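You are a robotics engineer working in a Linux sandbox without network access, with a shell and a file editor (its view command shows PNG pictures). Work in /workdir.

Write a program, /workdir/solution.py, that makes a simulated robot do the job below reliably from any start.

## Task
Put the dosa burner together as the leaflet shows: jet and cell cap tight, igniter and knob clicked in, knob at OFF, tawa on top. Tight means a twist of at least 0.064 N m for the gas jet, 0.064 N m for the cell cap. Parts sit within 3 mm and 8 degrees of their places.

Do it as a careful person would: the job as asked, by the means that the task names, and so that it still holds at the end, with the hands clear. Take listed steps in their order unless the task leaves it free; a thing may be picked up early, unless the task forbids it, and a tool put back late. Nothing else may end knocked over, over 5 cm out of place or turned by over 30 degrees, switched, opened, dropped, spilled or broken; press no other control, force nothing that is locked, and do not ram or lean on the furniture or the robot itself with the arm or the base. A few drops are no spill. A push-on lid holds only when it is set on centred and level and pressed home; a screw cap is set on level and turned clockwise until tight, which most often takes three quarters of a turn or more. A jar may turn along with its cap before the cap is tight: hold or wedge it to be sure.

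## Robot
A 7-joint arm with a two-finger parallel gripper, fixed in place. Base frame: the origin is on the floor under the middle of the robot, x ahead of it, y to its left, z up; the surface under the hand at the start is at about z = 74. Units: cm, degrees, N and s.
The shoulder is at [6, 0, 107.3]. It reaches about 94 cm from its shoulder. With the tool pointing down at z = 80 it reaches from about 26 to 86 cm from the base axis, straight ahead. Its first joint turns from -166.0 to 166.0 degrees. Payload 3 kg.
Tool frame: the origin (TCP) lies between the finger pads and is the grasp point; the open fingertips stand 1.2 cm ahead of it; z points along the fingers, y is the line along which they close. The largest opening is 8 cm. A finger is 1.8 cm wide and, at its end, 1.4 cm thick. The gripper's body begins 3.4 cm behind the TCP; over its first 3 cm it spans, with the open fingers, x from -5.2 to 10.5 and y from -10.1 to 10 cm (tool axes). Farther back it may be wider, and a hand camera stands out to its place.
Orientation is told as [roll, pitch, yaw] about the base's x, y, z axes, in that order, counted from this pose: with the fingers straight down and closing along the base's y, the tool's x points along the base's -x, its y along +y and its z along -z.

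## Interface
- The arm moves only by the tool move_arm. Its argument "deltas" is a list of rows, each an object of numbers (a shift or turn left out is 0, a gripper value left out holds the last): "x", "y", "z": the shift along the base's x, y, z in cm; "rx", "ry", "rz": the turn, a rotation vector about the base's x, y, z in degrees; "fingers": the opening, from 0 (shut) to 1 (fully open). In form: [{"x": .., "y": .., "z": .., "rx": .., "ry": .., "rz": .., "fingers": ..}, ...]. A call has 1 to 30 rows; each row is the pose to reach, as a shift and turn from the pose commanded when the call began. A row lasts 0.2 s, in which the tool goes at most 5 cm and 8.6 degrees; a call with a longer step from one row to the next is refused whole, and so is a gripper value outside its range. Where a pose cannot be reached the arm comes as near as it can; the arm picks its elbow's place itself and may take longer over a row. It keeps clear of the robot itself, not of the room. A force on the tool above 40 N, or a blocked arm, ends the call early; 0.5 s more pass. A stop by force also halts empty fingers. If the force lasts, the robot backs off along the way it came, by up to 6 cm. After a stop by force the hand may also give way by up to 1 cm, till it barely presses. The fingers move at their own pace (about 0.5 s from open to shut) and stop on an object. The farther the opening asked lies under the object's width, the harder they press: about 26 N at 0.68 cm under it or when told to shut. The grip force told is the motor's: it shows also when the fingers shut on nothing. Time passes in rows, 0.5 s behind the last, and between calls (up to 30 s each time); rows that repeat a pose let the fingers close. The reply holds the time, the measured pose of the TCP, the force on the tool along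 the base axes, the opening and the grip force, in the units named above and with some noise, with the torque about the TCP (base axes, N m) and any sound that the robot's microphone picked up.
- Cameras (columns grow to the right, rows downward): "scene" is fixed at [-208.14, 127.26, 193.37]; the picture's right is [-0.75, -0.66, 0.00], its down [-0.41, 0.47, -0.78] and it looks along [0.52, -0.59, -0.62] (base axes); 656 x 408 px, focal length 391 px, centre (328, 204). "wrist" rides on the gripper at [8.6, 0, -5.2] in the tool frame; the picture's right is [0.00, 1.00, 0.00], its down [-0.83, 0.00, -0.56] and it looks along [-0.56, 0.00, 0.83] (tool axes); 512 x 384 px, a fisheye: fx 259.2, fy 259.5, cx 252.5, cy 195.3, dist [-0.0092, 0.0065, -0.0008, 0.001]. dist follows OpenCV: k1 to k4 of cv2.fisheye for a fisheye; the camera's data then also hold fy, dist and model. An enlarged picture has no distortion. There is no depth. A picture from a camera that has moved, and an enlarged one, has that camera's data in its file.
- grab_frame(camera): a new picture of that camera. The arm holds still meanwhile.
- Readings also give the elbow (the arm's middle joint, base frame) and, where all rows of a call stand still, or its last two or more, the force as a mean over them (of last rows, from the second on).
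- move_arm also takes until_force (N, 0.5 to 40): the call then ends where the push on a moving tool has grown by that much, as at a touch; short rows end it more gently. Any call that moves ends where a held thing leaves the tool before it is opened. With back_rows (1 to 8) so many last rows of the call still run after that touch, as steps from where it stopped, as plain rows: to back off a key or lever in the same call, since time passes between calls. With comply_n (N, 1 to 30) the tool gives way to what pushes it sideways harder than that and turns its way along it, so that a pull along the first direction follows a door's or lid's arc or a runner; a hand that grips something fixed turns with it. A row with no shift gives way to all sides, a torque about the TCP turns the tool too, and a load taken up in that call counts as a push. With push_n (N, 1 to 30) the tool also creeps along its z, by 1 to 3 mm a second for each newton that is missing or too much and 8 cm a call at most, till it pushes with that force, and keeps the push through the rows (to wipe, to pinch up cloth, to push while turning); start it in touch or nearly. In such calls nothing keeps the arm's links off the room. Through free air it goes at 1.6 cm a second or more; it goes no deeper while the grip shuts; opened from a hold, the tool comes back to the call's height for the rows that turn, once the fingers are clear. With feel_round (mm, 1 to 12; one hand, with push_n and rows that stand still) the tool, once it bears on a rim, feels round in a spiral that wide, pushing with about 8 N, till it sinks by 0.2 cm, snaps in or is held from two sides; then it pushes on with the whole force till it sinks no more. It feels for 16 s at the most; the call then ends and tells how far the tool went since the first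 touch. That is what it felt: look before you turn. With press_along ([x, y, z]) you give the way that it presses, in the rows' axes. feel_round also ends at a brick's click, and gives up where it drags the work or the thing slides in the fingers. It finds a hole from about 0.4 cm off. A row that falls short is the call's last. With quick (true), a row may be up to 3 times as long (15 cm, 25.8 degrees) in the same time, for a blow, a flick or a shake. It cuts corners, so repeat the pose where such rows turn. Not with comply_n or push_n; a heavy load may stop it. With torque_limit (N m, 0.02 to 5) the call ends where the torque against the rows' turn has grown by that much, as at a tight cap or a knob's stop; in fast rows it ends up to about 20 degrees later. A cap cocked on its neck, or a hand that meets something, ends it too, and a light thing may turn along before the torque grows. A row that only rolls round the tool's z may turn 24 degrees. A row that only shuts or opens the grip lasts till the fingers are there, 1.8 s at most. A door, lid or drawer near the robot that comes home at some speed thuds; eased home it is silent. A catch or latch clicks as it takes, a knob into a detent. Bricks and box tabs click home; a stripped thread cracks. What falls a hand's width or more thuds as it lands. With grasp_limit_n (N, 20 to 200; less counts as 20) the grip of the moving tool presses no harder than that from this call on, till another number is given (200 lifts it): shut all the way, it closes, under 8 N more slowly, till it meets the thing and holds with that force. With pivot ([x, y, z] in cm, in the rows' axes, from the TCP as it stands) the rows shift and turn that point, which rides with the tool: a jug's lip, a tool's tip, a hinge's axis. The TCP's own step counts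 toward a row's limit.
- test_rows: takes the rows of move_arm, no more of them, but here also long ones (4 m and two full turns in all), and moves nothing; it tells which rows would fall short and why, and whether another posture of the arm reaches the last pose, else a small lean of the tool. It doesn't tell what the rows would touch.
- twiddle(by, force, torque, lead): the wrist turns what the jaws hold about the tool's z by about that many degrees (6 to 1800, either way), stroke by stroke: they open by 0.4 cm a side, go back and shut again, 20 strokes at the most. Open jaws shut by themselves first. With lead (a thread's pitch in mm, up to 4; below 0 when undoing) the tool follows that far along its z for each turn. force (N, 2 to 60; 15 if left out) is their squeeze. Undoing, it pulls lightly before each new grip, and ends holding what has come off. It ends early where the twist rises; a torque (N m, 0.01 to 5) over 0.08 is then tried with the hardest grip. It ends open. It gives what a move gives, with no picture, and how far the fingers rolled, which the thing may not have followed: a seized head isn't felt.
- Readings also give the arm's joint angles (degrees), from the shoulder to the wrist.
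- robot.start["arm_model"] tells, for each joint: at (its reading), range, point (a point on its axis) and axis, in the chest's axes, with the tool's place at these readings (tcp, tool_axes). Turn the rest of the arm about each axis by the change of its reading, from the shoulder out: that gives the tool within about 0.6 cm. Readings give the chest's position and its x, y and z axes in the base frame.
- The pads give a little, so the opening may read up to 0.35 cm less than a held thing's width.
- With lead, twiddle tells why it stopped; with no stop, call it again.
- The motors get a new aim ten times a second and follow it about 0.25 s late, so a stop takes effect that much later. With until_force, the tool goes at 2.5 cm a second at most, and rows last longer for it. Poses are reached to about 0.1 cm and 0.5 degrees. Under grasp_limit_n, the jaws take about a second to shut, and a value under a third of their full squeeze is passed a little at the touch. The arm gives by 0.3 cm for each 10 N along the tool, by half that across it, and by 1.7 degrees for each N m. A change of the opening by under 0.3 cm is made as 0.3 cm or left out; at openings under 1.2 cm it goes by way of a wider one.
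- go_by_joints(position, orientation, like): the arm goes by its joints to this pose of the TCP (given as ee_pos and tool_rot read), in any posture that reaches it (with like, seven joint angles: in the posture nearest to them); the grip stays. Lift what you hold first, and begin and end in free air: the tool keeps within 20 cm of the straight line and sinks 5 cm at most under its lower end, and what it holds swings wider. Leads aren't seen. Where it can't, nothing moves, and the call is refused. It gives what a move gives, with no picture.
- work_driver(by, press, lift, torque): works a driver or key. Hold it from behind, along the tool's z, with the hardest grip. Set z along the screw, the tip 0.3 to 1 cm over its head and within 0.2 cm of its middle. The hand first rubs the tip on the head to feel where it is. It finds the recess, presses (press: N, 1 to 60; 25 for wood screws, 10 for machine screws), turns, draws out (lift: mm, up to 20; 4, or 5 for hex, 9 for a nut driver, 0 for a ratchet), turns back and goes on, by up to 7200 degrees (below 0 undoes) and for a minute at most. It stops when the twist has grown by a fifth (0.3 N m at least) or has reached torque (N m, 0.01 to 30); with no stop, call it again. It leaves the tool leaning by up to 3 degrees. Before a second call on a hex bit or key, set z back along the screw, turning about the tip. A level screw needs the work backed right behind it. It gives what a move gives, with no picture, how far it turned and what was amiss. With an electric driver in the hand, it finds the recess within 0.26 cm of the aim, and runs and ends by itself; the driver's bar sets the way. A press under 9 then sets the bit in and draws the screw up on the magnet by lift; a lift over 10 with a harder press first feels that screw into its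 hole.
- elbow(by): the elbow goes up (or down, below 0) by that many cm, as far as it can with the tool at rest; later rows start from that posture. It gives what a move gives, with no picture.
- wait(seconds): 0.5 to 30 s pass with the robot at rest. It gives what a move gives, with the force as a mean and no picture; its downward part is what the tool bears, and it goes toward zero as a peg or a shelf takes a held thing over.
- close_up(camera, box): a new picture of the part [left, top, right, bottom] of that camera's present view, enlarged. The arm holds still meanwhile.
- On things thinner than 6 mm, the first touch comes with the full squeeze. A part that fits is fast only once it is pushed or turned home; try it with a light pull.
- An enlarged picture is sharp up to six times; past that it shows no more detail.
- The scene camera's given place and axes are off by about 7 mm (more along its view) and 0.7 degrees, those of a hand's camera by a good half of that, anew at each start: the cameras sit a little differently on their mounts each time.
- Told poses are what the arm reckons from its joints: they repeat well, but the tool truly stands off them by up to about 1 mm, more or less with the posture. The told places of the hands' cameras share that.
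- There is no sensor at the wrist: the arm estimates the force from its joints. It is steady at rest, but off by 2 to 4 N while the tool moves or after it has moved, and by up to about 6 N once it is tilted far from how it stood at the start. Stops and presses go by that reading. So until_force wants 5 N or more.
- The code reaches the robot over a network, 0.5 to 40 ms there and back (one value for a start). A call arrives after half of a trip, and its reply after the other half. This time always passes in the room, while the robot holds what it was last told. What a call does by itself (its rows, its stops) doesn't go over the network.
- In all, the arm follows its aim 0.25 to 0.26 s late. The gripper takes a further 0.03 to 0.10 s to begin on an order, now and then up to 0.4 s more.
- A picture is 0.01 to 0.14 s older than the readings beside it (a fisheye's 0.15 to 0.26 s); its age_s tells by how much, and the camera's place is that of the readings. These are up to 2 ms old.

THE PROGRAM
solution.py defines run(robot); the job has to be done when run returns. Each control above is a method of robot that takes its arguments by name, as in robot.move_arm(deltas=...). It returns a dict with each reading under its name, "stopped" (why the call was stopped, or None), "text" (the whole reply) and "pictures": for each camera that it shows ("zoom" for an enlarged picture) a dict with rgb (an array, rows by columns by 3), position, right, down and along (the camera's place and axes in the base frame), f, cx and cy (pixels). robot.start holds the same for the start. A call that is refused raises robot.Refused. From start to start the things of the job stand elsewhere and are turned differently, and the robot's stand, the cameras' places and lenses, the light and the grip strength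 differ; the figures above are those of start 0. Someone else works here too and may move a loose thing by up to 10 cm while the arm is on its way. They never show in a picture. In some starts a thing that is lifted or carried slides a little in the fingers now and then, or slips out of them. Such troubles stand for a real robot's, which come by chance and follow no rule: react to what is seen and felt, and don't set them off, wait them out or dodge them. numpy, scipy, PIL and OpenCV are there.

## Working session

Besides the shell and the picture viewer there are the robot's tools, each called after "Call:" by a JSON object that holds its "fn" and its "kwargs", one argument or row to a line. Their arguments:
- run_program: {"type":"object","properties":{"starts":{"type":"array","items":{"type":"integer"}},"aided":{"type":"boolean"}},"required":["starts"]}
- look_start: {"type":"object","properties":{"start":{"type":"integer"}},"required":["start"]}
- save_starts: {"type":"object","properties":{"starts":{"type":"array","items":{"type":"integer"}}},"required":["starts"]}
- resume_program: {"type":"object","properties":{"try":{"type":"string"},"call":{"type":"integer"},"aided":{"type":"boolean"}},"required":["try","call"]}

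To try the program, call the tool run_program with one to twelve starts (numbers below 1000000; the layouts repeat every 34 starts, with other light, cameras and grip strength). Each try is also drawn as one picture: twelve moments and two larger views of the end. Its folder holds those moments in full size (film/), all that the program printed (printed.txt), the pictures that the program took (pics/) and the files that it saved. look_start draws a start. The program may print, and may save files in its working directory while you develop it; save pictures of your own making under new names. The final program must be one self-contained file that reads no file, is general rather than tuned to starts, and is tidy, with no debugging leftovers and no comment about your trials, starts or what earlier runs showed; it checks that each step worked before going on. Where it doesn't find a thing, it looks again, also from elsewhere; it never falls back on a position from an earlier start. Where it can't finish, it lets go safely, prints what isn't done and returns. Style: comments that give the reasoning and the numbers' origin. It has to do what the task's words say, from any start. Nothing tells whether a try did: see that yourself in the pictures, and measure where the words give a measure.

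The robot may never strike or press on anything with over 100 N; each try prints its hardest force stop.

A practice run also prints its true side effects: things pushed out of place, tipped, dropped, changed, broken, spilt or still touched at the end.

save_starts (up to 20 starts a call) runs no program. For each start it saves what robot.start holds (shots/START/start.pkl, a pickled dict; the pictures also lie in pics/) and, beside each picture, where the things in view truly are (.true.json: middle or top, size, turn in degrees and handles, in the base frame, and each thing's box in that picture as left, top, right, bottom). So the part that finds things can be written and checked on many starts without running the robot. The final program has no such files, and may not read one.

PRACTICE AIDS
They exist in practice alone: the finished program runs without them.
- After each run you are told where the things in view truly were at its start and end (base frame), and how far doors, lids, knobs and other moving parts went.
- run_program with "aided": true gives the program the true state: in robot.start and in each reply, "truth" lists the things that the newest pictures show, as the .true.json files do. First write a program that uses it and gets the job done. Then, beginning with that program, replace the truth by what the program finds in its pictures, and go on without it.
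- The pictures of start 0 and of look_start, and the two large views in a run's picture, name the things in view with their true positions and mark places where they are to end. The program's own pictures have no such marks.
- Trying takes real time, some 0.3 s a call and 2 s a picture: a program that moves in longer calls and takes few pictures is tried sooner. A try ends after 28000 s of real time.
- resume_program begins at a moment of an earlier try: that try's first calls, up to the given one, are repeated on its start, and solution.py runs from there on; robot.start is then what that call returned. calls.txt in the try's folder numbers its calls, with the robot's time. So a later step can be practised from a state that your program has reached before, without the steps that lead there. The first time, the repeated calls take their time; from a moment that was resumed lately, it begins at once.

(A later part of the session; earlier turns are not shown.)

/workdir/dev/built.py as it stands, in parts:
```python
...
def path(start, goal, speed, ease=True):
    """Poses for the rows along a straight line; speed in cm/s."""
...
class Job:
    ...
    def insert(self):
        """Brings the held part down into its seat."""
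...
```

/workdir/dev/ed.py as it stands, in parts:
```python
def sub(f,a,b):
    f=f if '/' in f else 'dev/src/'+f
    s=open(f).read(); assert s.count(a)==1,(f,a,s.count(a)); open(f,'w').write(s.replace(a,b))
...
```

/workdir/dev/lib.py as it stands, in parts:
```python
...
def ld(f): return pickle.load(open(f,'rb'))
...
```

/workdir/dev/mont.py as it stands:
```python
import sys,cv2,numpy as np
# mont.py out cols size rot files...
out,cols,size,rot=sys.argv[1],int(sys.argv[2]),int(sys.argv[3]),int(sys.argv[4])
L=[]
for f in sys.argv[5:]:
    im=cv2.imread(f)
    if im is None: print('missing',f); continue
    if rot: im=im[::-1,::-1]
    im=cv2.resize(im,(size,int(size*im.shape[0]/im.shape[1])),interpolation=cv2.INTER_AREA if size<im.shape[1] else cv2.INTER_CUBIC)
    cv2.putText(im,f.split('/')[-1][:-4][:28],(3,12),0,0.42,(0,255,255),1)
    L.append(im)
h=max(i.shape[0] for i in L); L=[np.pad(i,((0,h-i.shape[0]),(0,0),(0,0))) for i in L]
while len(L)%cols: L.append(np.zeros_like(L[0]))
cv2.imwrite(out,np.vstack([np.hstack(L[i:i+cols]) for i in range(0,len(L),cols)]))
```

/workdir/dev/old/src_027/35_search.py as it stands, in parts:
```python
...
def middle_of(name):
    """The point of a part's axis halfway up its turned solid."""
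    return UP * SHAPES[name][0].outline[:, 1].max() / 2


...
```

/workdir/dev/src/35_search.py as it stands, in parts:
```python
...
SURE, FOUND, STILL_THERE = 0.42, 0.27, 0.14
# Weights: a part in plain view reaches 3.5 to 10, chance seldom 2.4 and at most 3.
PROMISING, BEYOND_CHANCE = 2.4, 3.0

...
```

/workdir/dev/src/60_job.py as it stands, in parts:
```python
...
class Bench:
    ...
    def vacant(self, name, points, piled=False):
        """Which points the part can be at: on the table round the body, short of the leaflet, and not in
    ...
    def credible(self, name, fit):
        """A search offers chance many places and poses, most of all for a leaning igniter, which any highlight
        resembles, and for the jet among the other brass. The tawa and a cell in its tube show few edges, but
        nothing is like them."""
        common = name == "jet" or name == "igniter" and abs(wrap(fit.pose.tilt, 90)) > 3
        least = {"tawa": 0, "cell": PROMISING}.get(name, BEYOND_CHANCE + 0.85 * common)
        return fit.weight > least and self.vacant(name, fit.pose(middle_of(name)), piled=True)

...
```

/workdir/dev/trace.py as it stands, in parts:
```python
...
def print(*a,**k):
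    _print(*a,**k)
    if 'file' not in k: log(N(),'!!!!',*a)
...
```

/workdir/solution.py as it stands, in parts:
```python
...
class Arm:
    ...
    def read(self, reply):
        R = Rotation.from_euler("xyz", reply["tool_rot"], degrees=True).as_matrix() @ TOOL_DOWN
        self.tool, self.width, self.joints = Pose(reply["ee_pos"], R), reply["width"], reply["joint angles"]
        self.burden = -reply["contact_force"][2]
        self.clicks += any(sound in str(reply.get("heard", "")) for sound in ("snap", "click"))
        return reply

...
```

```bash
cd /workdir && python3 - <<'E'
import sys; sys.path.insert(0,'dev')
from ed import *
import inspect; print(inspect.getsource(sub))
E
```

```text
def sub(f,a,b):
    f=f if '/' in f else 'dev/src/'+f
    s=open(f).read(); assert s.count(a)==1,(f,a,s.count(a)); open(f,'w').write(s.replace(a,b))
```

```bash
cd /workdir && python3 - <<'E'
import sys; sys.path.insert(0,'dev')
from ed import *
sub('35_search.py','''# Weights: a part in plain view reaches 3.5 to 10, chance seldom 2.4 and at most 3.
PROMISING, BEYOND_CHANCE = 2.4, 3.0''','''# Weights: a part in plain view reaches 3.5 to 10, chance seldom 2.4 and at most 3, a piece of another part under 5.
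PROMISING, BEYOND_CHANCE, UNMISTAKABLE = 2.4, 3.0, 5.0''')
sub('60_job.py','''        nothing is like them."""
        common''','''        nothing is like them. A find in another part's place is mostly a piece of that part, but may lie on it."""
        common''')
sub('60_job.py','''        return fit.weight > least and self.vacant(name, fit.pose(middle_of(name)), piled=True)''','''        return fit.weight > (least if self.vacant(name, fit.pose(middle_of(name)), piled=True) else UNMISTAKABLE)''')
E
awk 'length>120' dev/src/*.py; cat dev/t71.py; cat dev/t72.py
```

```text
from lib import *
import re
from multiprocessing import Pool
def one(f):
    try: vs,b,d=ldd(f)
    except Exception as e: return None
    name=d['name']; P=d['pose']
    if P is None or len(vs)<2: return None
    o=b.things(name,P.p); fit=judged(vs,name,P,o)
    n=int(re.search(r'/d(\d+)_',f).group(1))
    line=[l for l in open(os.path.dirname(f)+'/trace.txt') if l.startswith(f'{n} exam')]
    t=d['truth'].get(name); fresh=bool(line) and ' T [' in line[0]
    c=P(SKINS[name]); c=(c.min(0)+c.max(0))/2
    err=np.linalg.norm((c-t['centre'])[:2]) if t else None
    cols=[]
    for v in vs:
        pts=P(PAINT[name][0][1]); pts=pts[v.shows(pts)&~covered(v.camera.p,pts,o)]
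        if len(pts): cols.append(v.colours(pts))
    seated=np.linalg.norm(P(middle_of(name))-b.seat(name)(middle_of(name)))<1.2
    return dict(f=f,name=name,m=fit.merit,w=fit.weight,col=np.mean([colour_fit(v,name,P,o) for v in vs]),tilt=P.tilt,err=err,fresh=fresh,aided=bool(d['truth']),cols=np.concatenate(cols) if cols else np.zeros((0,3)),seated=seated,at=b.body.inv()(P.p))
fs=[f for f in sorted(glob.glob('../runs/0*/d*_exam_*.pkl')) if int(f.split('/')[2][:3])>=31]
print(len(fs))
with Pool(2) as p: R=[r for r in p.map(one,fs,20) if r]
pickle.dump(R,open('/tmp/ex.pkl','wb')); print(len(R))
from lib import *
R=ld('/tmp/ex.pkl')
for name in SEATS:
    T=[r for r in R if r['name']==name and r['fresh'] and r['err']<0.6 and not r['seated']]
    F=[r for r in R if r['name']==name and r['aided'] and not r['seated'] and (r['err'] is None or r['err']>3)]
    q=lambda L,k,p: np.percentile([r[k] for r in L],p).round(2) if L else ''
    med=np.array([np.median(r['cols'],0) for r in T if len(r['cols'])])
    print(f'{name:8s} T n={len(T)} merit',q(T,'m',[0,2,10,50]),'w',q(T,'w',[0,2,10,50]),'col',q(T,'col',[0,2,10,50]))
    print(f'         F n={len(F)} merit',q(F,'m',[50,90,98,100]),'w',q(F,'w',[50,90,98,100]),'col',q(F,'col',[10,50,90]))
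    print('         colour',PAINT[name][0][0],*np.percentile(med,[1,10,50,90,99],axis=0).T.round(2))
```

```bash
cd /workdir/dev && ls -la /tmp/ex.pkl && python3 t72.py && python3 - <<'E'
from lib import *
R=ld('/tmp/ex.pkl')
for r in R:
    if r['aided'] and not r['seated'] and (r['err'] is None or r['err']>3) and r['w']>4.3:
        print(r['f'][8:],r['name'],round(r['w'],2),round(r['m'],2),r['err'] and round(r['err'],1),r['fresh'],r['at'].round(1))
E
```

```text
-rw-r--r-- 1 agent agent 3614897 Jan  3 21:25 /tmp/ex.pkl
jet      T n=174 merit [0.31 0.44 0.49 0.55] w [2.97 4.59 4.95 5.8 ] col [0.64 0.66 0.71 0.81]
         F n=28 merit [0.36 0.43 0.45 0.46] w [2.81 3.29 3.56 3.8 ] col [0.   0.81 0.91]
         colour (0.21, -0.67, -0.15, 0.12, 0.5) [0.21 0.22 0.23 0.24 0.25] [-0.75 -0.72 -0.69 -0.67 -0.64] [-0.66 -0.51 -0.4  -0.27 -0.15]
pan      T n=108 merit [0.34 0.41 0.43 0.5 ] w [6.02 7.51 7.79 9.15] col [0.67 0.67 0.73 0.8 ]
         F n=3 merit [0.16 0.17 0.17 0.17] w [1.93 2.29 2.36 2.38] col [0.44 0.6  0.67]
         colour (-0.05, 0.02, -0.45, 0.05, 0.5) [-0.08 -0.07 -0.06 -0.05 -0.04] [-0.01 -0.    0.01  0.02  0.03] [-0.79 -0.7  -0.58 -0.43 -0.29]
igniter  T n=324 merit [0.35 0.45 0.51 0.64] w [3.08 4.47 5.32 6.71] col [0.59 0.62 0.75 0.91]
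         F n=289 merit [0.21 0.36 0.41 0.56] w [1.77 3.18 3.64 5.9 ] col [0.2  0.69 0.89]
         colour (0.02, -0.02, 0.45, 0.1, 0.45) [-0.02  0.01  0.02  0.04  0.06] [-0.06 -0.03 -0.01 -0.    0.02] [0.   0.12 0.32 0.54 0.71]
cup      T n=114 merit [0.36 0.44 0.49 0.56] w [5.55 6.9  7.66 8.73] col [0.58 0.66 0.74 0.83]
         F n=14 merit [0.08 0.18 0.29 0.32] w [0.7  1.38 1.5  1.52] col [0.   0.23 0.55]
         colour (0.02, -0.02, -0.05, 0.06, 0.4) [0.02 0.02 0.02 0.03 0.04] [-0.03 -0.02 -0.01 -0.01 -0.  ] [-0.47 -0.32 -0.19 -0.01  0.11]
ring     T n=127 merit [0.2  0.23 0.31 0.48] w [2.77 2.98 4.47 6.06] col [0.51 0.55 0.65 0.73]
         F n=16 merit [0.15 0.26 0.3  0.31] w [1.71 2.32 2.52 2.57] col [0.2  0.5  0.55]
         colour (0.21, -0.67, -0.15, 0.12, 0.5) [0.21 0.21 0.22 0.24 0.29] [-0.72 -0.7  -0.67 -0.64 -0.63] [-0.69 -0.58 -0.45 -0.27 -0.17]
top      T n=108 merit [0.44 0.44 0.53 0.64] w [5.07 5.38 5.71 6.59] col [0.66 0.71 0.76 0.86]
         F n=60 merit [0.1  0.2  0.67 0.74] w [0.67 1.65 7.23 7.62] col [0.13 0.53 0.62]
         colour (0, 0.03, -0.6, 0.05, 0.55) [-0.01 -0.    0.01  0.02  0.03] [-0.    0.01  0.03  0.05  0.06] [-1.04 -0.93 -0.76 -0.6  -0.51]
cell     T n=134 merit [0.33 0.34 0.4  0.58] w [3.17 3.5  3.98 6.34] col [0.45 0.49 0.54 0.85]
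         F n=0 merit  w  col 
         colour (-0.12, 0.4, -0.6, 0.2, 0.5) [-0.39 -0.33 -0.12 -0.06 -0.01] [0.3  0.34 0.4  0.5  0.56] [-0.83 -0.69 -0.57 -0.33 -0.  ]
cap      T n=136 merit [0.37 0.4  0.46 0.56] w [4.8  5.12 5.87 7.17] col [0.57 0.61 0.67 0.89]
         F n=2 merit [0.03 0.05 0.05 0.05] w [0.25 0.44 0.48 0.49] col [0.02 0.08 0.14]
         colour (0.8, -0.03, -0.35, 0.22, 0.7) [0.74 0.78 0.87 0.96 1.05] [-0.1  -0.07 -0.05 -0.02  0.02] [-1.28 -0.76 -0.44 -0.3  -0.12]
knob     T n=113 merit [0.25 0.31 0.33 0.5 ] w [3.19 3.57 3.78 7.83] col [0.56 0.56 0.65 0.82]
         F n=4 merit [0.17 0.22 0.23 0.23] w [1.69 2.16 2.3  2.34] col [0.35 0.63 0.65]
         colour (0.03, -0.01, -0.8, 0.09, 0.4) [-0.    0.    0.01  0.03  0.04] [-0.02  0.    0.03  0.04  0.05] [-1.03 -0.95 -0.73 -0.48 -0.3 ]
stand    T n=93 merit [0.15 0.2  0.42 0.49] w [2.17 3.07 7.95 9.23] col [0.57 0.65 0.69 0.78]
         F n=47 merit [0.02 0.1  0.12 0.13] w [0.08 1.24 1.5  1.83] col [0.04 0.13 0.54]
         colour (0.05, -0.04, -0.7, 0.11, 0.45) [0.   0.01 0.02 0.03 0.04] [-0.01  0.    0.02  0.03  0.04] [-0.93 -0.88 -0.75 -0.58 -0.47]
tawa     T n=12 merit [0.35 0.36 0.41 0.47] w [3.   3.16 3.74 4.26] col [0.59 0.6  0.65 0.69]
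         F n=14 merit [0.03 0.07 0.11 0.12] w [0.17 0.45 0.65 0.72] col [0.06 0.12 0.29]
         colour (0.06, 0, -0.5, 0.05, 0.4) [0.04 0.05 0.06 0.07 0.1 ] [-0.04 -0.01 -0.    0.01  0.01] [-0.71 -0.7  -0.54 -0.34 -0.27]
043_start120/d429_exam_top.pkl top 6.44 0.47 3.0 False [-13.4 -16.6  -5.8]
043_start131/d372_exam_igniter.pkl igniter 5.9 0.56 21.3 False [ -0.4 -10.7   0.6]
043_start131/d533_exam_top.pkl top 7.4 0.71 7.8 False [-11.6 -26.8  -7.2]
043_start131/d541_exam_top.pkl top 7.62 0.74 7.8 False [-11.6 -26.8  -7.2]
```

```bash
cd /workdir && cp -r dev/src dev/old/src_055 && cat dev/src/*.py > solution.py && python3 -c "import ast;ast.parse(open('solution.py').read())" && python3 -c "import solution; print('ok')" && grep -n "open(\|pickle\|truth\|imwrite\|\.save" solution.py; wc -l solution.py; md5sum solution.py; python3 -m pyflakes solution.py 2>&1 | head
```

```text
ok
2178:    def reopen(self):
2201:            return self.reopen() if self.shaken else step(name)
2234 solution.py
3051539f277a4d4d88333181f51cf14d  solution.py
python3.13: No module named pyflakes
```

Call:
{"fn": "run_program", "kwargs": {
  "starts": [212,213,214,215,216,217,218,219,220,221,222,223]
}}

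```text
start 212: the program ran to its end; ended at 860 s after 551 calls; force stops 0; side effects: none; picture: runs/055_start212/film.png
truly, at the start (base frame, cm): steel burner body middle [46.5, 36.7, 78.7], turned -46.0 degrees; drip pan middle [11.6, 54.9, 75.7], turned -113.0 degrees; burner cup middle [35.2, 52.0, 76.3], turned -44.0 degrees; flame ring middle [25.5, 44.9, 75.8], turned 66.0 degrees; burner top middle [20.2, 39.0, 75.7], turned -178.0 degrees; round pan stand middle [29.3, 67.9, 78.0], turned -44.0 degrees; igniter cell middle [69.2, 4.6, 77.5], turned -45.0 degrees; black iron tawa middle [67.4, 16.3, 77.4], turned -135.0 degrees; gas jet middle [30.0, 53.8, 75.7], turned -44.0 degrees; spark igniter middle [44.9, 56.9, 75.6], turned -110.0 degrees; gas knob middle [63.5, -0.3, 76.2], turned -45.0 degrees; cell cap middle [52.2, 12.2, 75.9], turned -45.0 degrees; parts board middle [26.6, 57.8, 75.1], turned -44.0 degrees
truly, at the end (base frame, cm): steel burner body middle [46.4, 36.6, 78.7], turned -45.0 degrees; black iron tawa middle [48.1, 30.9, 89.6], turned -85.0 degrees; gas knob middle [43.7, 23.8, 82.7], turned -42.0 degrees; cell cap middle [33.6, 34.0, 82.1], turned 22.0 degrees
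the burner is assembled

start 213: the program ran to its end; ended at 783 s after 567 calls; force stops 0; side effects: none; picture: runs/055_start213/film.png
truly, at the start (base frame, cm): steel burner body middle [50.0, 47.3, 78.7], turned -46.0 degrees; drip pan middle [18.5, 65.6, 75.7], turned -45.0 degrees; burner cup middle [39.5, 63.6, 76.3], turned -174.0 degrees; flame ring middle [32.1, 56.6, 75.8], turned -45.0 degrees; burner top middle [27.9, 48.4, 75.7], turned 120.0 degrees; round pan stand middle [32.7, 78.6, 78.0], turned -45.0 degrees; igniter cell middle [72.8, 17.5, 77.5], turned -47.0 degrees; black iron tawa middle [71.4, 29.2, 77.4], turned -137.0 degrees; gas jet middle [29.2, 61.4, 75.7], turned 125.0 degrees; spark igniter middle [49.3, 67.8, 75.6], turned -136.0 degrees; cell cap middle [56.1, 25.8, 75.9], turned -47.0 degrees; parts board middle [29.7, 68.6, 75.1], turned -45.0 degrees
truly, at the end (base frame, cm): steel burner body middle [50.0, 47.4, 78.7], turned -46.0 degrees; drip pan middle [51.0, 48.3, 81.9], turned -45.0 degrees; burner cup middle [51.1, 48.3, 83.1], turned 121.0 degrees; flame ring middle [51.1, 48.3, 84.6], turned 32.0 degrees; burner top middle [37.8, 53.7, 74.9], turned 138.0 degrees; round pan stand middle [32.7, 78.6, 78.0], turned -45.0 degrees; igniter cell middle [72.8, 17.5, 77.5], turned -47.0 degrees; black iron tawa middle [71.4, 29.2, 77.4], turned -137.0 degrees; gas jet middle [51.0, 48.3, 83.5], turned 56.0 degrees; spark igniter middle [54.1, 51.3, 83.0], turned 124.0 degrees; gas knob middle [66.8, 12.8, 76.2], turned -47.0 degrees; cell cap middle [56.1, 25.8, 75.9], turned -47.0 degrees; parts board middle [29.7, 68.6, 75.1], turned -45.0 degrees
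cup: the arm stopped on its way: stopped in row 7: the held thing left the tool; the commanded pose is now the measured one
ring: the arm stopped on its way: stopped in row 4: the held thing left the tool; the commanded pose is now the measured one
top: it is no longer where it was
top: the arm stopped on its way: stopped in row 10: the held thing left the tool; the commanded pose is now the measured one
top: the hand cannot get at it
top: the hand cannot get at it
top: the hand cannot get at it
top: the hand cannot get at it
top: the hand cannot get at it
top: the hand cannot get at it
top: the hand cannot get at it
top: the hand cannot get at it
top: the hand cannot get at it
top: the hand cannot get at it
top: the hand cannot get at it
top: the hand cannot get at it
top: the hand cannot get at it
top: the hand cannot get at it
not done: top, cell, cap, knob, stand, tawa

start 214: the program ran to its end; ended at 849 s after 537 calls; force stops 0; side effects: none; picture: runs/055_start214/film.png
truly, at the start (base frame, cm): steel burner body middle [52.6, 42.3, 78.7], turned -45.0 degrees; drip pan middle [18.7, 64.9, 75.7], turned -148.0 degrees; burner cup middle [39.4, 58.8, 76.3], turned -50.0 degrees; flame ring middle [32.9, 53.2, 75.8], turned -50.0 degrees; burner top middle [23.8, 50.6, 75.7], turned -144.0 degrees; round pan stand middle [35.3, 75.2, 78.0], turned -50.0 degrees; igniter cell middle [75.0, 12.7, 77.5], turned -51.0 degrees; black iron tawa middle [74.6, 24.5, 77.4], turned -141.0 degrees; gas jet middle [30.5, 59.0, 75.7], turned 124.0 degrees; spark igniter middle [49.2, 67.9, 75.6], turned 95.0 degrees; gas knob middle [68.7, 8.5, 76.2], turned -51.0 degrees; cell cap middle [59.0, 22.2, 75.9], turned -51.0 degrees
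truly, at the end (base frame, cm): steel burner body middle [52.5, 42.3, 78.7], turned -45.0 degrees; drip pan middle [53.5, 43.3, 81.9], turned -44.0 degrees; round pan stand middle [53.5, 43.3, 84.2], turned -135.0 degrees; black iron tawa middle [54.3, 36.7, 89.6], turned -84.0 degrees; gas knob middle [49.9, 29.5, 82.7], turned -45.0 degrees; cell cap middle [39.7, 39.7, 82.1], turned -95.0 degrees
the burner is assembled

start 215: the program ran to its end; ended at 877 s after 520 calls; force stops 1, the hardest at 40 N; side effects: none; picture: runs/055_start215/film.png
truly, at the start (base frame, cm): steel burner body middle [47.2, 42.9, 78.7], turned -46.0 degrees; drip pan middle [14.3, 58.1, 75.7], turned -40.0 degrees; burner cup middle [34.6, 57.2, 76.3], turned -44.0 degrees; flame ring middle [28.6, 51.0, 75.8], turned -44.0 degrees; burner top middle [23.3, 45.0, 75.7], turned -44.0 degrees; round pan stand middle [28.7, 73.1, 78.0], turned -44.0 degrees; igniter cell middle [71.1, 14.8, 77.5], turned -45.0 degrees; black iron tawa middle [69.4, 26.5, 77.4], turned -135.0 degrees; gas jet middle [29.4, 59.0, 75.7], turned -44.0 degrees; gas knob middle [65.3, 10.0, 76.2], turned -45.0 degrees; cell cap middle [54.1, 22.6, 75.9], turned -45.0 degrees; parts board middle [26.0, 63.0, 75.1], turned -44.0 degrees
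truly, at the end (base frame, cm): steel burner body middle [47.2, 42.9, 78.7], turned -46.0 degrees; drip pan middle [48.2, 43.9, 81.9], turned -44.0 degrees; round pan stand middle [48.1, 43.9, 84.2], turned -46.0 degrees; black iron tawa middle [48.7, 37.3, 89.6], turned -85.0 degrees; gas knob middle [44.4, 30.2, 82.7], turned -46.0 degrees; cell cap middle [34.3, 40.5, 82.1], turned -93.0 degrees
knob: it is no longer where it was
the burner is assembled

start 216: the program ran to its end; ended at 906 s after 575 calls; force stops 1, the hardest at 40 N; side effects: none; picture: runs/055_start216/film.png
truly, at the start (base frame, cm): steel burner body middle [54.0, 31.8, 78.7], turned -45.0 degrees; drip pan middle [20.6, 48.2, 75.7], turned -43.0 degrees; burner cup middle [40.3, 45.8, 76.3], turned -43.0 degrees; flame ring middle [34.4, 39.5, 75.8], turned -43.0 degrees; burner top middle [26.2, 34.0, 75.7], turned 161.0 degrees; round pan stand middle [36.3, 63.1, 78.0], turned 50.0 degrees; igniter cell middle [79.3, -0.9, 77.5], turned -40.0 degrees; black iron tawa middle [76.6, 10.6, 77.4], turned -130.0 degrees; gas jet middle [30.4, 44.0, 75.7], turned -143.0 degrees; spark igniter middle [46.5, 55.4, 75.6], turned 60.0 degrees; gas knob middle [73.9, -6.2, 76.2], turned -40.0 degrees; cell cap middle [61.7, 5.5, 75.9], turned -40.0 degrees
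truly, at the end (base frame, cm): steel burner body middle [54.0, 31.8, 78.7], turned -45.0 degrees; drip pan middle [55.0, 32.8, 81.9], turned -44.0 degrees; round pan stand middle [55.1, 32.8, 84.2], turned -45.0 degrees; black iron tawa middle [55.8, 26.2, 89.6], turned -84.0 degrees; gas knob middle [51.5, 19.0, 82.7], turned -45.0 degrees; cell cap middle [41.2, 29.1, 82.1], turned 12.0 degrees
the burner is assembled

start 217: the program ran to its end; ended at 872 s after 544 calls; force stops 0; side effects: none; picture: runs/055_start217/film.png
truly, at the start (base frame, cm): steel burner body middle [55.9, 39.6, 78.7], turned -47.0 degrees; drip pan middle [20.4, 55.4, 75.7], turned -43.0 degrees; burner cup middle [40.2, 53.1, 76.3], turned -43.0 degrees; flame ring middle [34.3, 46.8, 75.8], turned -43.0 degrees; burner top middle [28.9, 37.9, 75.7], turned 74.0 degrees; round pan stand middle [34.7, 67.6, 78.0], turned 142.0 degrees; igniter cell middle [77.4, 5.2, 77.5], turned -51.0 degrees; black iron tawa middle [77.0, 17.1, 77.4], turned -141.0 degrees; gas jet middle [29.3, 50.4, 75.7], turned 139.0 degrees; spark igniter middle [49.2, 58.5, 75.6], turned 79.0 degrees; gas knob middle [71.1, 1.1, 76.2], turned -51.0 degrees; cell cap middle [61.4, 14.8, 75.9], turned -51.0 degrees
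truly, at the end (base frame, cm): steel burner body middle [55.9, 39.6, 78.7], turned -47.0 degrees; drip pan middle [56.9, 40.5, 81.9], turned -47.0 degrees; round pan stand middle [57.0, 40.5, 84.2], turned 43.0 degrees; black iron tawa middle [57.4, 33.8, 89.6], turned -86.0 degrees; gas knob middle [52.8, 26.9, 82.7], turned -48.0 degrees; cell cap middle [43.0, 37.4, 82.1], turned 15.0 degrees
the burner is assembled

start 218: the program ran to its end; ended at 948 s after 612 calls; force stops 1, the hardest at 40 N; side effects: none; picture: runs/055_start218/film.png
truly, at the start (base frame, cm): steel burner body middle [50.9, 41.7, 78.7], turned -46.0 degrees; drip pan middle [14.8, 60.2, 75.7], turned -5.0 degrees; burner cup middle [38.1, 56.4, 76.3], turned -48.0 degrees; flame ring middle [31.7, 50.7, 75.8], turned -48.0 degrees; burner top middle [25.9, 45.2, 75.7], turned -48.0 degrees; round pan stand middle [30.8, 75.4, 78.0], turned -140.0 degrees; igniter cell middle [71.8, 8.6, 77.5], turned -48.0 degrees; black iron tawa middle [70.8, 20.4, 77.4], turned -138.0 degrees; spark igniter middle [41.4, 64.0, 75.6], turned -20.0 degrees; gas knob middle [65.8, 4.1, 76.2], turned -48.0 degrees; cell cap middle [55.3, 17.3, 75.9], turned -48.0 degrees
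truly, at the end (base frame, cm): steel burner body middle [50.8, 41.5, 78.7], turned -46.0 degrees; drip pan middle [51.9, 42.5, 81.9], turned -46.0 degrees; round pan stand middle [51.8, 42.5, 84.2], turned 134.0 degrees; black iron tawa middle [52.5, 35.9, 89.6], turned -85.0 degrees; gas knob middle [47.9, 28.8, 82.7], turned -47.0 degrees; cell cap middle [38.0, 39.2, 82.1], turned -73.0 degrees
igniter: it does not click
the burner is assembled

start 219: the program ran to its end; ended at 963 s after 615 calls; force stops 0; side effects: none; picture: runs/055_start219/film.png
truly, at the start (base frame, cm): steel burner body middle [53.3, 41.8, 78.7], turned -44.0 degrees; drip pan middle [19.5, 64.5, 75.7], turned -50.0 degrees; burner cup middle [38.7, 59.7, 76.3], turned -50.0 degrees; flame ring middle [32.1, 54.2, 75.8], turned -50.0 degrees; burner top middle [26.2, 48.9, 75.7], turned -50.0 degrees; round pan stand middle [34.7, 76.1, 78.0], turned -50.0 degrees; igniter cell middle [77.7, 12.6, 77.5], turned -42.0 degrees; black iron tawa middle [75.4, 24.3, 77.4], turned -132.0 degrees; gas jet middle [33.8, 62.1, 75.7], turned -50.0 degrees; spark igniter middle [47.3, 70.0, 75.6], turned -180.0 degrees; gas knob middle [72.2, 7.5, 76.2], turned -42.0 degrees; cell cap middle [60.4, 19.5, 75.9], turned -42.0 degrees
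truly, at the end (base frame, cm): steel burner body middle [53.2, 41.8, 78.7], turned -44.0 degrees; drip pan middle [54.2, 42.7, 81.9], turned -43.0 degrees; burner cup middle [54.2, 42.8, 83.1], turned -102.0 degrees; round pan stand middle [54.2, 42.7, 84.2], turned -134.0 degrees; black iron tawa middle [55.2, 36.2, 89.6], turned -83.0 degrees; gas knob middle [50.9, 28.9, 82.7], turned -44.0 degrees; cell cap middle [40.5, 38.9, 82.1], turned -82.0 degrees
igniter: it is no longer where it was
ring: the arm stopped on its way: stopped in row 1: the held thing left the tool; the commanded pose is now the measured one
the burner is assembled

start 220: the program ran to its end; ended at 859 s after 555 calls; force stops 0; side effects: none; picture: runs/055_start220/film.png
truly, at the start (base frame, cm): steel burner body middle [60.4, 44.5, 78.7], turned -44.0 degrees; drip pan middle [23.2, 62.6, 75.7], turned 25.0 degrees; burner cup middle [48.8, 59.1, 76.3], turned -45.0 degrees; flame ring middle [42.7, 53.0, 75.8], turned -45.0 degrees; burner top middle [34.6, 48.3, 75.7], turned 117.0 degrees; round pan stand middle [43.3, 75.1, 78.0], turned -45.0 degrees; igniter cell middle [84.1, 11.4, 77.5], turned -44.0 degrees; black iron tawa middle [82.3, 23.2, 77.4], turned -134.0 degrees; gas jet middle [43.6, 61.0, 75.7], turned -45.0 degrees; gas knob middle [78.4, 6.6, 76.2], turned -44.0 degrees; cell cap middle [67.1, 19.1, 75.9], turned -44.0 degrees
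truly, at the end (base frame, cm): steel burner body middle [60.3, 44.5, 78.7], turned -44.0 degrees; drip pan middle [61.3, 45.5, 81.9], turned -45.0 degrees; round pan stand middle [61.4, 45.6, 84.2], turned -134.0 degrees; black iron tawa middle [62.1, 39.0, 89.6], turned -83.0 degrees; gas knob middle [57.8, 31.7, 82.7], turned -43.0 degrees; cell cap middle [47.5, 41.8, 82.1], turned 17.0 degrees
the burner is assembled

start 221: the program ran to its end; ended at 864 s after 545 calls; force stops 0; side effects: none; picture: runs/055_start221/film.png
truly, at the start (base frame, cm): steel burner body middle [58.4, 41.1, 78.7], turned -47.0 degrees; drip pan middle [21.3, 57.4, 75.7], turned -58.0 degrees; burner cup middle [45.7, 55.9, 76.3], turned -43.0 degrees; flame ring middle [39.8, 49.6, 75.8], turned -43.0 degrees; burner top middle [32.1, 40.9, 75.7], turned 105.0 degrees; round pan stand middle [39.6, 71.6, 78.0], turned -43.0 degrees; igniter cell middle [81.0, 8.2, 77.5], turned -48.0 degrees; black iron tawa middle [80.0, 20.0, 77.4], turned -138.0 degrees; gas jet middle [34.7, 52.8, 75.7], turned 111.0 degrees; spark igniter middle [56.0, 62.7, 75.6], turned 118.0 degrees; gas knob middle [74.9, 3.8, 76.2], turned -48.0 degrees; cell cap middle [64.5, 17.0, 75.9], turned -48.0 degrees; parts board middle [79.5, 19.7, 75.1], turned -48.0 degrees
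truly, at the end (base frame, cm): steel burner body middle [58.4, 41.1, 78.7], turned -47.0 degrees; drip pan middle [59.4, 42.1, 81.9], turned -46.0 degrees; round pan stand middle [59.4, 42.1, 84.2], turned -137.0 degrees; black iron tawa middle [60.0, 35.5, 89.6], turned -86.0 degrees; gas knob middle [55.4, 28.4, 82.7], turned -47.0 degrees; cell cap middle [45.5, 38.9, 82.1], turned 11.0 degrees
the burner is assembled

start 222: the program ran to its end; ended at 886 s after 546 calls; force stops 0; side effects: none; picture: runs/055_start222/film.png
truly, at the start (base frame, cm): steel burner body middle [56.0, 37.5, 78.7], turned -43.0 degrees; drip pan middle [24.7, 61.8, 75.7], turned -55.0 degrees; burner cup middle [43.6, 55.5, 76.3], turned -55.0 degrees; flame ring middle [36.6, 50.6, 75.8], turned -55.0 degrees; burner top middle [30.2, 45.7, 75.7], turned -55.0 degrees; round pan stand middle [40.9, 72.2, 78.0], turned -55.0 degrees; igniter cell middle [79.4, 8.7, 77.5], turned -47.0 degrees; black iron tawa middle [78.2, 20.4, 77.4], turned -137.0 degrees; gas jet middle [38.8, 58.3, 75.7], turned -55.0 degrees; spark igniter middle [52.7, 58.5, 75.6], turned 118.0 degrees; gas knob middle [73.4, 4.1, 76.2], turned -47.0 degrees; cell cap middle [62.8, 17.2, 75.9], turned -47.0 degrees
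truly, at the end (base frame, cm): steel burner body middle [55.9, 37.5, 78.7], turned -43.0 degrees; drip pan middle [56.9, 38.5, 81.9], turned -43.0 degrees; round pan stand middle [56.8, 38.5, 84.2], turned -133.0 degrees; black iron tawa middle [57.8, 31.9, 89.6], turned -82.0 degrees; gas knob middle [53.7, 24.6, 82.7], turned -43.0 degrees; cell cap middle [43.2, 34.5, 82.1], turned -172.0 degrees
the burner is assembled

start 223: the program ran to its end; ended at 945 s after 586 calls; force stops 1, the hardest at 40 N; side effects: none; picture: runs/055_start223/film.png
truly, at the start (base frame, cm): steel burner body middle [55.1, 45.7, 78.7], turned -44.0 degrees; drip pan middle [17.1, 65.1, 75.7], turned 29.0 degrees; burner cup middle [41.7, 59.1, 76.3], turned -45.0 degrees; flame ring middle [35.6, 53.0, 75.8], turned -45.0 degrees; burner top middle [26.7, 47.5, 75.7], turned -179.0 degrees; round pan stand middle [36.2, 75.1, 78.0], turned -45.0 degrees; igniter cell middle [76.4, 14.0, 77.5], turned -46.0 degrees; black iron tawa middle [74.9, 25.8, 77.4], turned -136.0 degrees; gas jet middle [36.6, 61.0, 75.7], turned -45.0 degrees; spark igniter middle [46.8, 68.9, 75.6], turned -12.0 degrees; gas knob middle [70.6, 9.3, 76.2], turned -46.0 degrees; cell cap middle [59.6, 22.0, 75.9], turned -46.0 degrees
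truly, at the end (base frame, cm): steel burner body middle [55.1, 45.7, 78.7], turned -44.0 degrees; drip pan middle [56.1, 46.7, 81.9], turned -43.0 degrees; burner cup middle [56.1, 46.8, 83.1], turned -112.0 degrees; round pan stand middle [56.1, 46.8, 84.2], turned -134.0 degrees; black iron tawa middle [57.0, 40.0, 89.6], turned -83.0 degrees; gas knob middle [52.7, 32.9, 82.7], turned -44.0 degrees; cell cap middle [42.4, 42.9, 82.1], turned -81.0 degrees
ring: it is no longer where it was
the burner is assembled
```

View /workdir/runs/055_start213/film.png

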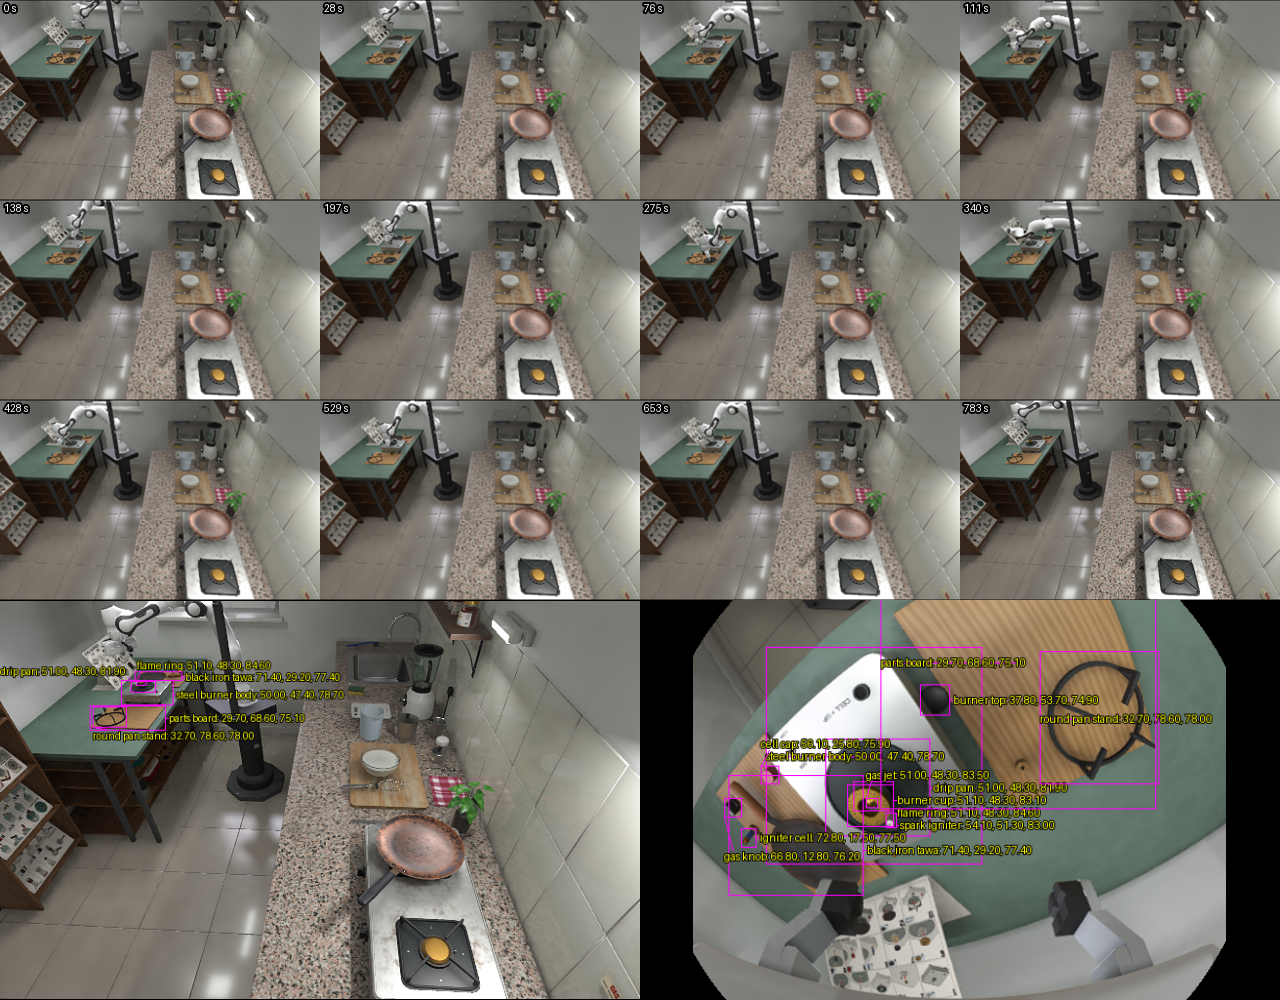

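```bash
cd /workdir; ls runs/055_start215 runs/055_start215/film; ls runs/055_start215/pics | wc -l; head -c 1500 runs/055_start215/calls.txt; for s in 215 216 218 223; do echo; echo == $s; grep -n -i "force\b.*stop\|40 N\|stopped" runs/055_start$s/calls.txt | head -20; done
```

```text
runs/055_start215:
calls.txt
film
film.png
pics
printed.txt
solution.py

runs/055_start215/film:
00_0s.png
01_29s.png
02_80s.png
03_101s.png
04_148s.png
05_233s.png
06_287s.png
07_366s.png
08_458s.png
09_538s.png
10_716s.png
11_877s.png
246
1 0.0 s grab_frame
2 3.5 s move_arm
3 4.6 s wait
4 4.6 s grab_frame
5 8.3 s move_arm
6 9.3 s wait
7 9.3 s close_up
8 11.7 s move_arm
9 12.7 s wait
10 12.7 s close_up
11 16.3 s move_arm
12 17.3 s wait
13 17.3 s close_up
14 18.8 s move_arm
15 19.8 s wait
16 19.8 s close_up
17 22.8 s move_arm
18 23.8 s wait
19 23.8 s close_up
20 25.3 s move_arm
21 26.3 s wait
22 26.3 s close_up
23 29.3 s move_arm
24 30.3 s wait
25 30.3 s close_up
26 31.8 s move_arm
27 32.8 s wait
28 32.8 s close_up
29 35.8 s move_arm
30 36.8 s wait
31 36.8 s close_up
32 38.3 s move_arm
33 39.3 s wait
34 39.3 s close_up
35 46.5 s move_arm
36 48.6 s move_arm
37 49.6 s wait
38 49.7 s grab_frame
39 53.3 s move_arm
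40 54.3 s wait
41 54.3 s grab_frame
42 80.4 s move_arm
43 81.5 s wait
44 81.5 s close_up
45 82.4 s move_arm
46 83.4 s wait
47 83.4 s close_up
48 83.4 s grab_frame
49 86.1 s move_arm
50 87.2 s wait
51 87.2 s close_up
52 88.1 s move_arm
53 89.1 s wait
54 89.1 s close_up
55 89.2 s grab_frame
56 92.0 s move_arm
57 93.0 s wait
58 93.0 s close_up
59 94.0 s move_arm
60 95.0 s wait
61 95.0 s close_up
62 95.0 s grab_frame
63 100.8 s move_arm
64 101.8 s wait
65 101.8 s close_up
66 102.9 s move_arm
67 104.4 s move_arm
68 105.5 s wait
69 106.6 s move_arm
70 107.9 s move_arm
71 108.9 s wait
72 110.2 s move_arm
73 111.2 s wait
74 115.8 s move_arm
75 116.8 s wait
76 116.8 s close_up
77 117.9 s move_arm
78 118.9 s wait
79 120.0 s move_arm
80 122.0 s move_arm
81 147.8 s twiddle
82 174.0 s twiddle
83 208.4 s twiddle
84 210.
== 215

== 216

== 218

== 223
```

```bash
cd /workdir && ls runs/055_start213/pics | tail -8; python3 dev/mont.py dev/m.png 3 450 0 $(ls runs/055_start213/pics/*.png | tail -3); grep -n -i "40 N\|force of\|above" runs/054_start148/trace.txt | head; cat dev/src/50_arm.py
```

```text
598_wrist.json
598_wrist.png
603_zoom.json
603_zoom.png
607_zoom.json
607_zoom.png
608_wrist.json
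608_wrist.png
106:      528 move_arm {} [54.96, 32.78, 86.63] [-2.9, -1.3, 2.7]  stopped in row 1: the force on the tool passed its limit at 40 N (the readings are from af


# ---------------------------------------------------------------- the arm

SHOULDER = np.array([6.0, 0.0, 107.3])
TIP = 1.2                   # the fingertips stand this far ahead of the TCP
FULL_WIDTH = 8.0
# Sideways all things slide away, downwards none does. The arm gives 1 cm for 33 N and stops 0.25 s
# after it has met 40 N, so at this speed (cm/s) even a blind hit stays at 90 N.
SINKING = 6.0
# The wrist camera in the tool frame, as the robot's description gives it.
CAMERA = Pose((8.6, 0, -5.2), np.column_stack([(0, 1, 0), (-0.827, 0, -0.562), (-0.562, 0, 0.827)]))


class Trouble(Exception):
    """A step did not go as it should."""


class Missing(Trouble):
    """The whole table has been searched in vain."""


def azimuth(p):
    return bearing(p - SHOULDER)


def tool_pose(p, yaw, pitch=0.0):
    """Fingers down, the camera behind them as seen along yaw; pitch > 0 points them ahead."""
    return Pose(p, turn("z", yaw) @ turn("y", -pitch) @ TOOL_DOWN)


def aimed_at(spot, yaw, pitch, distance):
    """The tool pose at which the camera has a spot a little above the picture's middle, clear of the fingers."""
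    return tool_pose(spot, yaw, pitch) @ Pose(-CAMERA(distance * unit((0, -0.12, 1))))


def stereo(tool, aside):
    return [tool @ Pose((0, y, 0)) for y in (-aside, aside)]


def lean_and_yaw(pose):
    """Splits a tool pose into its lean off the vertical (rotation vector) and its yaw. The yaw
    is counted so that it never crosses the last joint's stop, 225 degrees left of the arm."""
    z = pose.R[:, 2]
    lean = unit(np.cross(-UP, z)) * angle_between(-UP, z)
    yaw = bearing(-(from_rotvec(lean).T @ pose.R)[:, 0])
    middle = azimuth(pose.p) + 45
    return lean, middle + wrap(yaw - middle)


def lean_of(pose):
    return 180 - pose.tilt


def twist_of(pose):
    return lean_and_yaw(pose)[1] - azimuth(pose.p)


def stretch(pose):
    """Distance from shoulder to wrist. By the arm model the wrist lies 20.7 behind the TCP and
    8.8 beside the tool's axis, and the elbow is straight at 71.9."""
    d = pose((0, 0, -20.7)) - SHOULDER
    along = d @ pose.R[:, 2]
    return float(np.hypot(along, np.sqrt(d @ d - along ** 2) - 8.8))


def reachable(pose):
    """The last joint allows a twist of -119 to 209 degrees; pointing down, the tool reaches in to 26."""
    return stretch(pose) < 71.7 and -100 < twist_of(pose) < 200 and np.hypot(*pose.p[:2]) > 27


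def path(start, goal, speed, ease=True):
    """Poses for the rows along a straight line; speed in cm/s."""
    (lean0, yaw0), (lean1, yaw1) = lean_and_yaw(start), lean_and_yaw(goal)
    degrees = abs(yaw1 - yaw0) + np.linalg.norm(lean1 - lean0)
    seconds = max(np.linalg.norm(goal.p - start.p) / speed, (start.p[2] - goal.p[2]) / SINKING)
    rows = max(seconds / 0.2, degrees / min(7.5, 0.6 * speed), 1)
    n = int(np.ceil(rows * (1.25 if ease else 1)))
    pace = np.minimum(1, np.minimum(np.arange(n) + 0.5, n - 0.5 - np.arange(n)) / (0.2 * n)) if ease else np.ones(n)
    return [Pose(start.p + s * (goal.p - start.p),
                 from_rotvec(lean0 + s * (lean1 - lean0)) @ turn("z", yaw0 + s * (yaw1 - yaw0)) @ TOOL_DOWN)
            for s in np.cumsum(pace) / pace.sum()]


class Arm:
    """Turns goals in the base frame into calls, and keeps the latest readings."""

    def __init__(self, robot):
        self.robot, self.model = robot, robot.start["arm_model"]
        self.mount, self.tint = np.zeros(6), np.zeros(2)
        self.clicks = 0             # how many snaps the microphone has picked up
        self.read(robot.start)
        self.aim = self.tool        # the pose last commanded, from which rows count
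        self.lens = self.picture().data

    def ask(self, control, **arguments):
        try:
            return getattr(self.robot, control)(**arguments)
        except self.robot.Refused as refusal:
            raise Trouble(f"{control} was refused: {refusal}") from None

    def read(self, reply):
        R = Rotation.from_euler("xyz", reply["tool_rot"], degrees=True).as_matrix() @ TOOL_DOWN
        self.tool, self.width, self.joints = Pose(reply["ee_pos"], R), reply["width"], reply["joint angles"]
        self.burden = -reply["contact_force"][2]
        self.clicks += any(sound in str(reply.get("heard", "")) for sound in ("snap", "click"))
        return reply

    def call(self, control, **arguments):
        """A control that leaves the arm at a pose of its own choosing."""
        reply = self.read(self.ask(control, **arguments))
        self.aim = self.tool
        return reply

    def rows(self, poses):
        return [dict(zip(("x", "y", "z", "rx", "ry", "rz"),
                         map(float, np.r_[p.p - self.aim.p, to_rotvec(p.R @ self.aim.R.T)]))) for p in poses]

    def manages(self, goal):
        """Whether the joints allow a strong lean or the last centimetre of reach, which only the robot can tell."""
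        if lean_of(goal) < 20 and stretch(goal) < 70.9:
            return True
        poses = path(self.aim, goal.raised(8), 22, ease=False)[::-3][::-1] + [goal]
        return "every row is in reach" in self.ask("test_rows", deltas=self.rows(poses))["text"]

    def follow(self, poses, width=None, **options):
        """One row for each pose. Returns why the arm stopped early, or None."""
        for first in range(0, len(poses), 20):      # 20 rows stay under half a turn
            batch = poses[first:first + 20]
            rows = self.rows(batch)
            if width is not None:
                for row in rows:
                    row["fingers"] = float(np.clip(width / FULL_WIDTH, 0, 1))
            reply = self.read(self.ask("move_arm", deltas=rows, **options))
            why = reply["stopped"] or ("the pose is out of reach" if "out of reach" in reply["text"] else None)
            self.aim = self.tool if why or "push_n" in options else batch[-1]
            if why:
                return why
        return None

    def move(self, *goals, speed=22.0, width=None):
        """Through free air, by way of all goals."""
        poses = []
        for goal in goals:
            poses += path(poses[-1] if poses else self.aim, goal, speed)
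        why = self.follow(poses, width)
        if why:
            raise Trouble(f"the arm stopped on its way: {why}")

    def head_for(self, goal):
        """As near to a goal in free air as the joints allow."""
        why = self.follow(path(self.aim, goal, 22))
        if why and "out of reach" not in why:
            raise Trouble(f"the arm stopped on its way: {why}")

    def rise_to(self, z):
        """Straight up, and as much towards the shoulder as a stretched arm needs for that."""
        if self.aim.p[2] < z:
            goal = self.aim.raised(z - self.aim.p[2])
            self.head_for(goal.moved(unit((SHOULDER - goal.p) * (1, 1, 0)) * 1.2 * max(0, stretch(goal) - 70.5)))

    def wait(self, seconds=0.5):
        self.read(self.ask("wait", seconds=seconds))

    def rest(self):
        """A halt in free air. There the arm stands where it is told, so the count starts afresh."""
        self.wait()
        self.aim = self.tool

    def settle(self):
        """Lets the arm come to rest and takes out what is left of its lag."""
        goal = self.aim
        self.wait()
        if np.linalg.norm(self.tool.p - goal.p) > 0.02 or np.linalg.norm(to_rotvec(self.tool.R @ goal.R.T)) > 0.25:
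            self.aim = self.tool
            self.follow([goal] * 3)

    def lower(self, distance, force, speed=0.8, up=UP):
        """Straight down till the push has grown by force. True if it did."""
        why = self.follow(path(self.aim, self.aim.moved(-distance * up), speed, ease=False), until_force=force)
        if why and ("left the tool" in why or "out of reach" in why):
            raise Trouble(why)
        return bool(why)

    def grip(self, width):
        self.follow([self.aim] * 3, width)

    def take_posture(self, joints):
        """Goes by the joints to these angles; the arm model tells where the tool is then."""
        model, tool = self.model, Pose(UP * SHOULDER[2])
        for angle, at, point, axis in zip(joints, model["at"], model["point"], model["axis"]):
            tool = tool @ Pose(point, turn(axis, angle - at)) @ Pose(np.negative(point))
        tool = tool @ Pose(model["tcp"], np.transpose(model["tool_axes"]))
        angles = Rotation.from_matrix(tool.R @ TOOL_DOWN).as_euler("xyz", degrees=True)
        with suppress(Trouble):     # if that is refused, the present posture has to serve
            self.call("go_by_joints", position=tool.p.tolist(), orientation=angles.tolist(), like=joints.tolist())

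    def untangle(self):
        """Long turns and leans swing the elbow out and roll the wrist over, where the joints meet their
        stops sooner. The arm goes back into one upright plane, with the tool 42 cm out and above the
        shoulder. On the way the elbow is 35 degrees straighter, which keeps the hand high as it swings."""
        if abs(self.joints[2]) > 50 or abs(self.joints[4]) > 60:
            self.rise_to(100)
            start, plain = np.array(self.joints), np.array([azimuth(self.aim.p), -24, 0, 136, 0, 68, 0])
            for share in (1 / 3, 2 / 3):
                self.take_posture(start + share * (plain - start) - (0, 0, 0, 35, 0, 0, 0))
            self.take_posture(plain)

    def picture(self):
        picture = self.ask("grab_frame", camera="wrist")["pictures"]["wrist"]
        return View(picture, self.mount, self.tool, self.width, self.tint)

    def close_up(self, points, margin):
        """An enlarged picture that holds these points and margin cm round them."""
        lens = self.lens
        camera = self.tool @ CAMERA @ Pose(self.mount[3:], from_rotvec(self.mount[:3]))
        q = camera.inv()(np.reshape(points, (-1, 3)))
        uv = np.array([lens["cx"], lens["cy"]]) + lens["f"] * fisheye_map(q, lens["dist"])
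        pad = (margin * lens["f"] / np.linalg.norm(q, axis=1))[:, None]
        size = np.array(lens["rgb"].shape[1::-1])
        low, high = (uv - pad).min(0), (uv + pad).max(0)
        half = np.clip((high - low).max() / 2, 40, 180)     # 80 px give the sixfold that is still sharp
        middle = np.clip((low + high) / 2, half, size - half)
        box = [int(v) for v in np.r_[middle - half, middle + half]]
        picture = self.ask("close_up", camera="wrist", box=box)["pictures"]["zoom"]
        return View(picture, self.mount, self.tool, self.width, self.tint)
```

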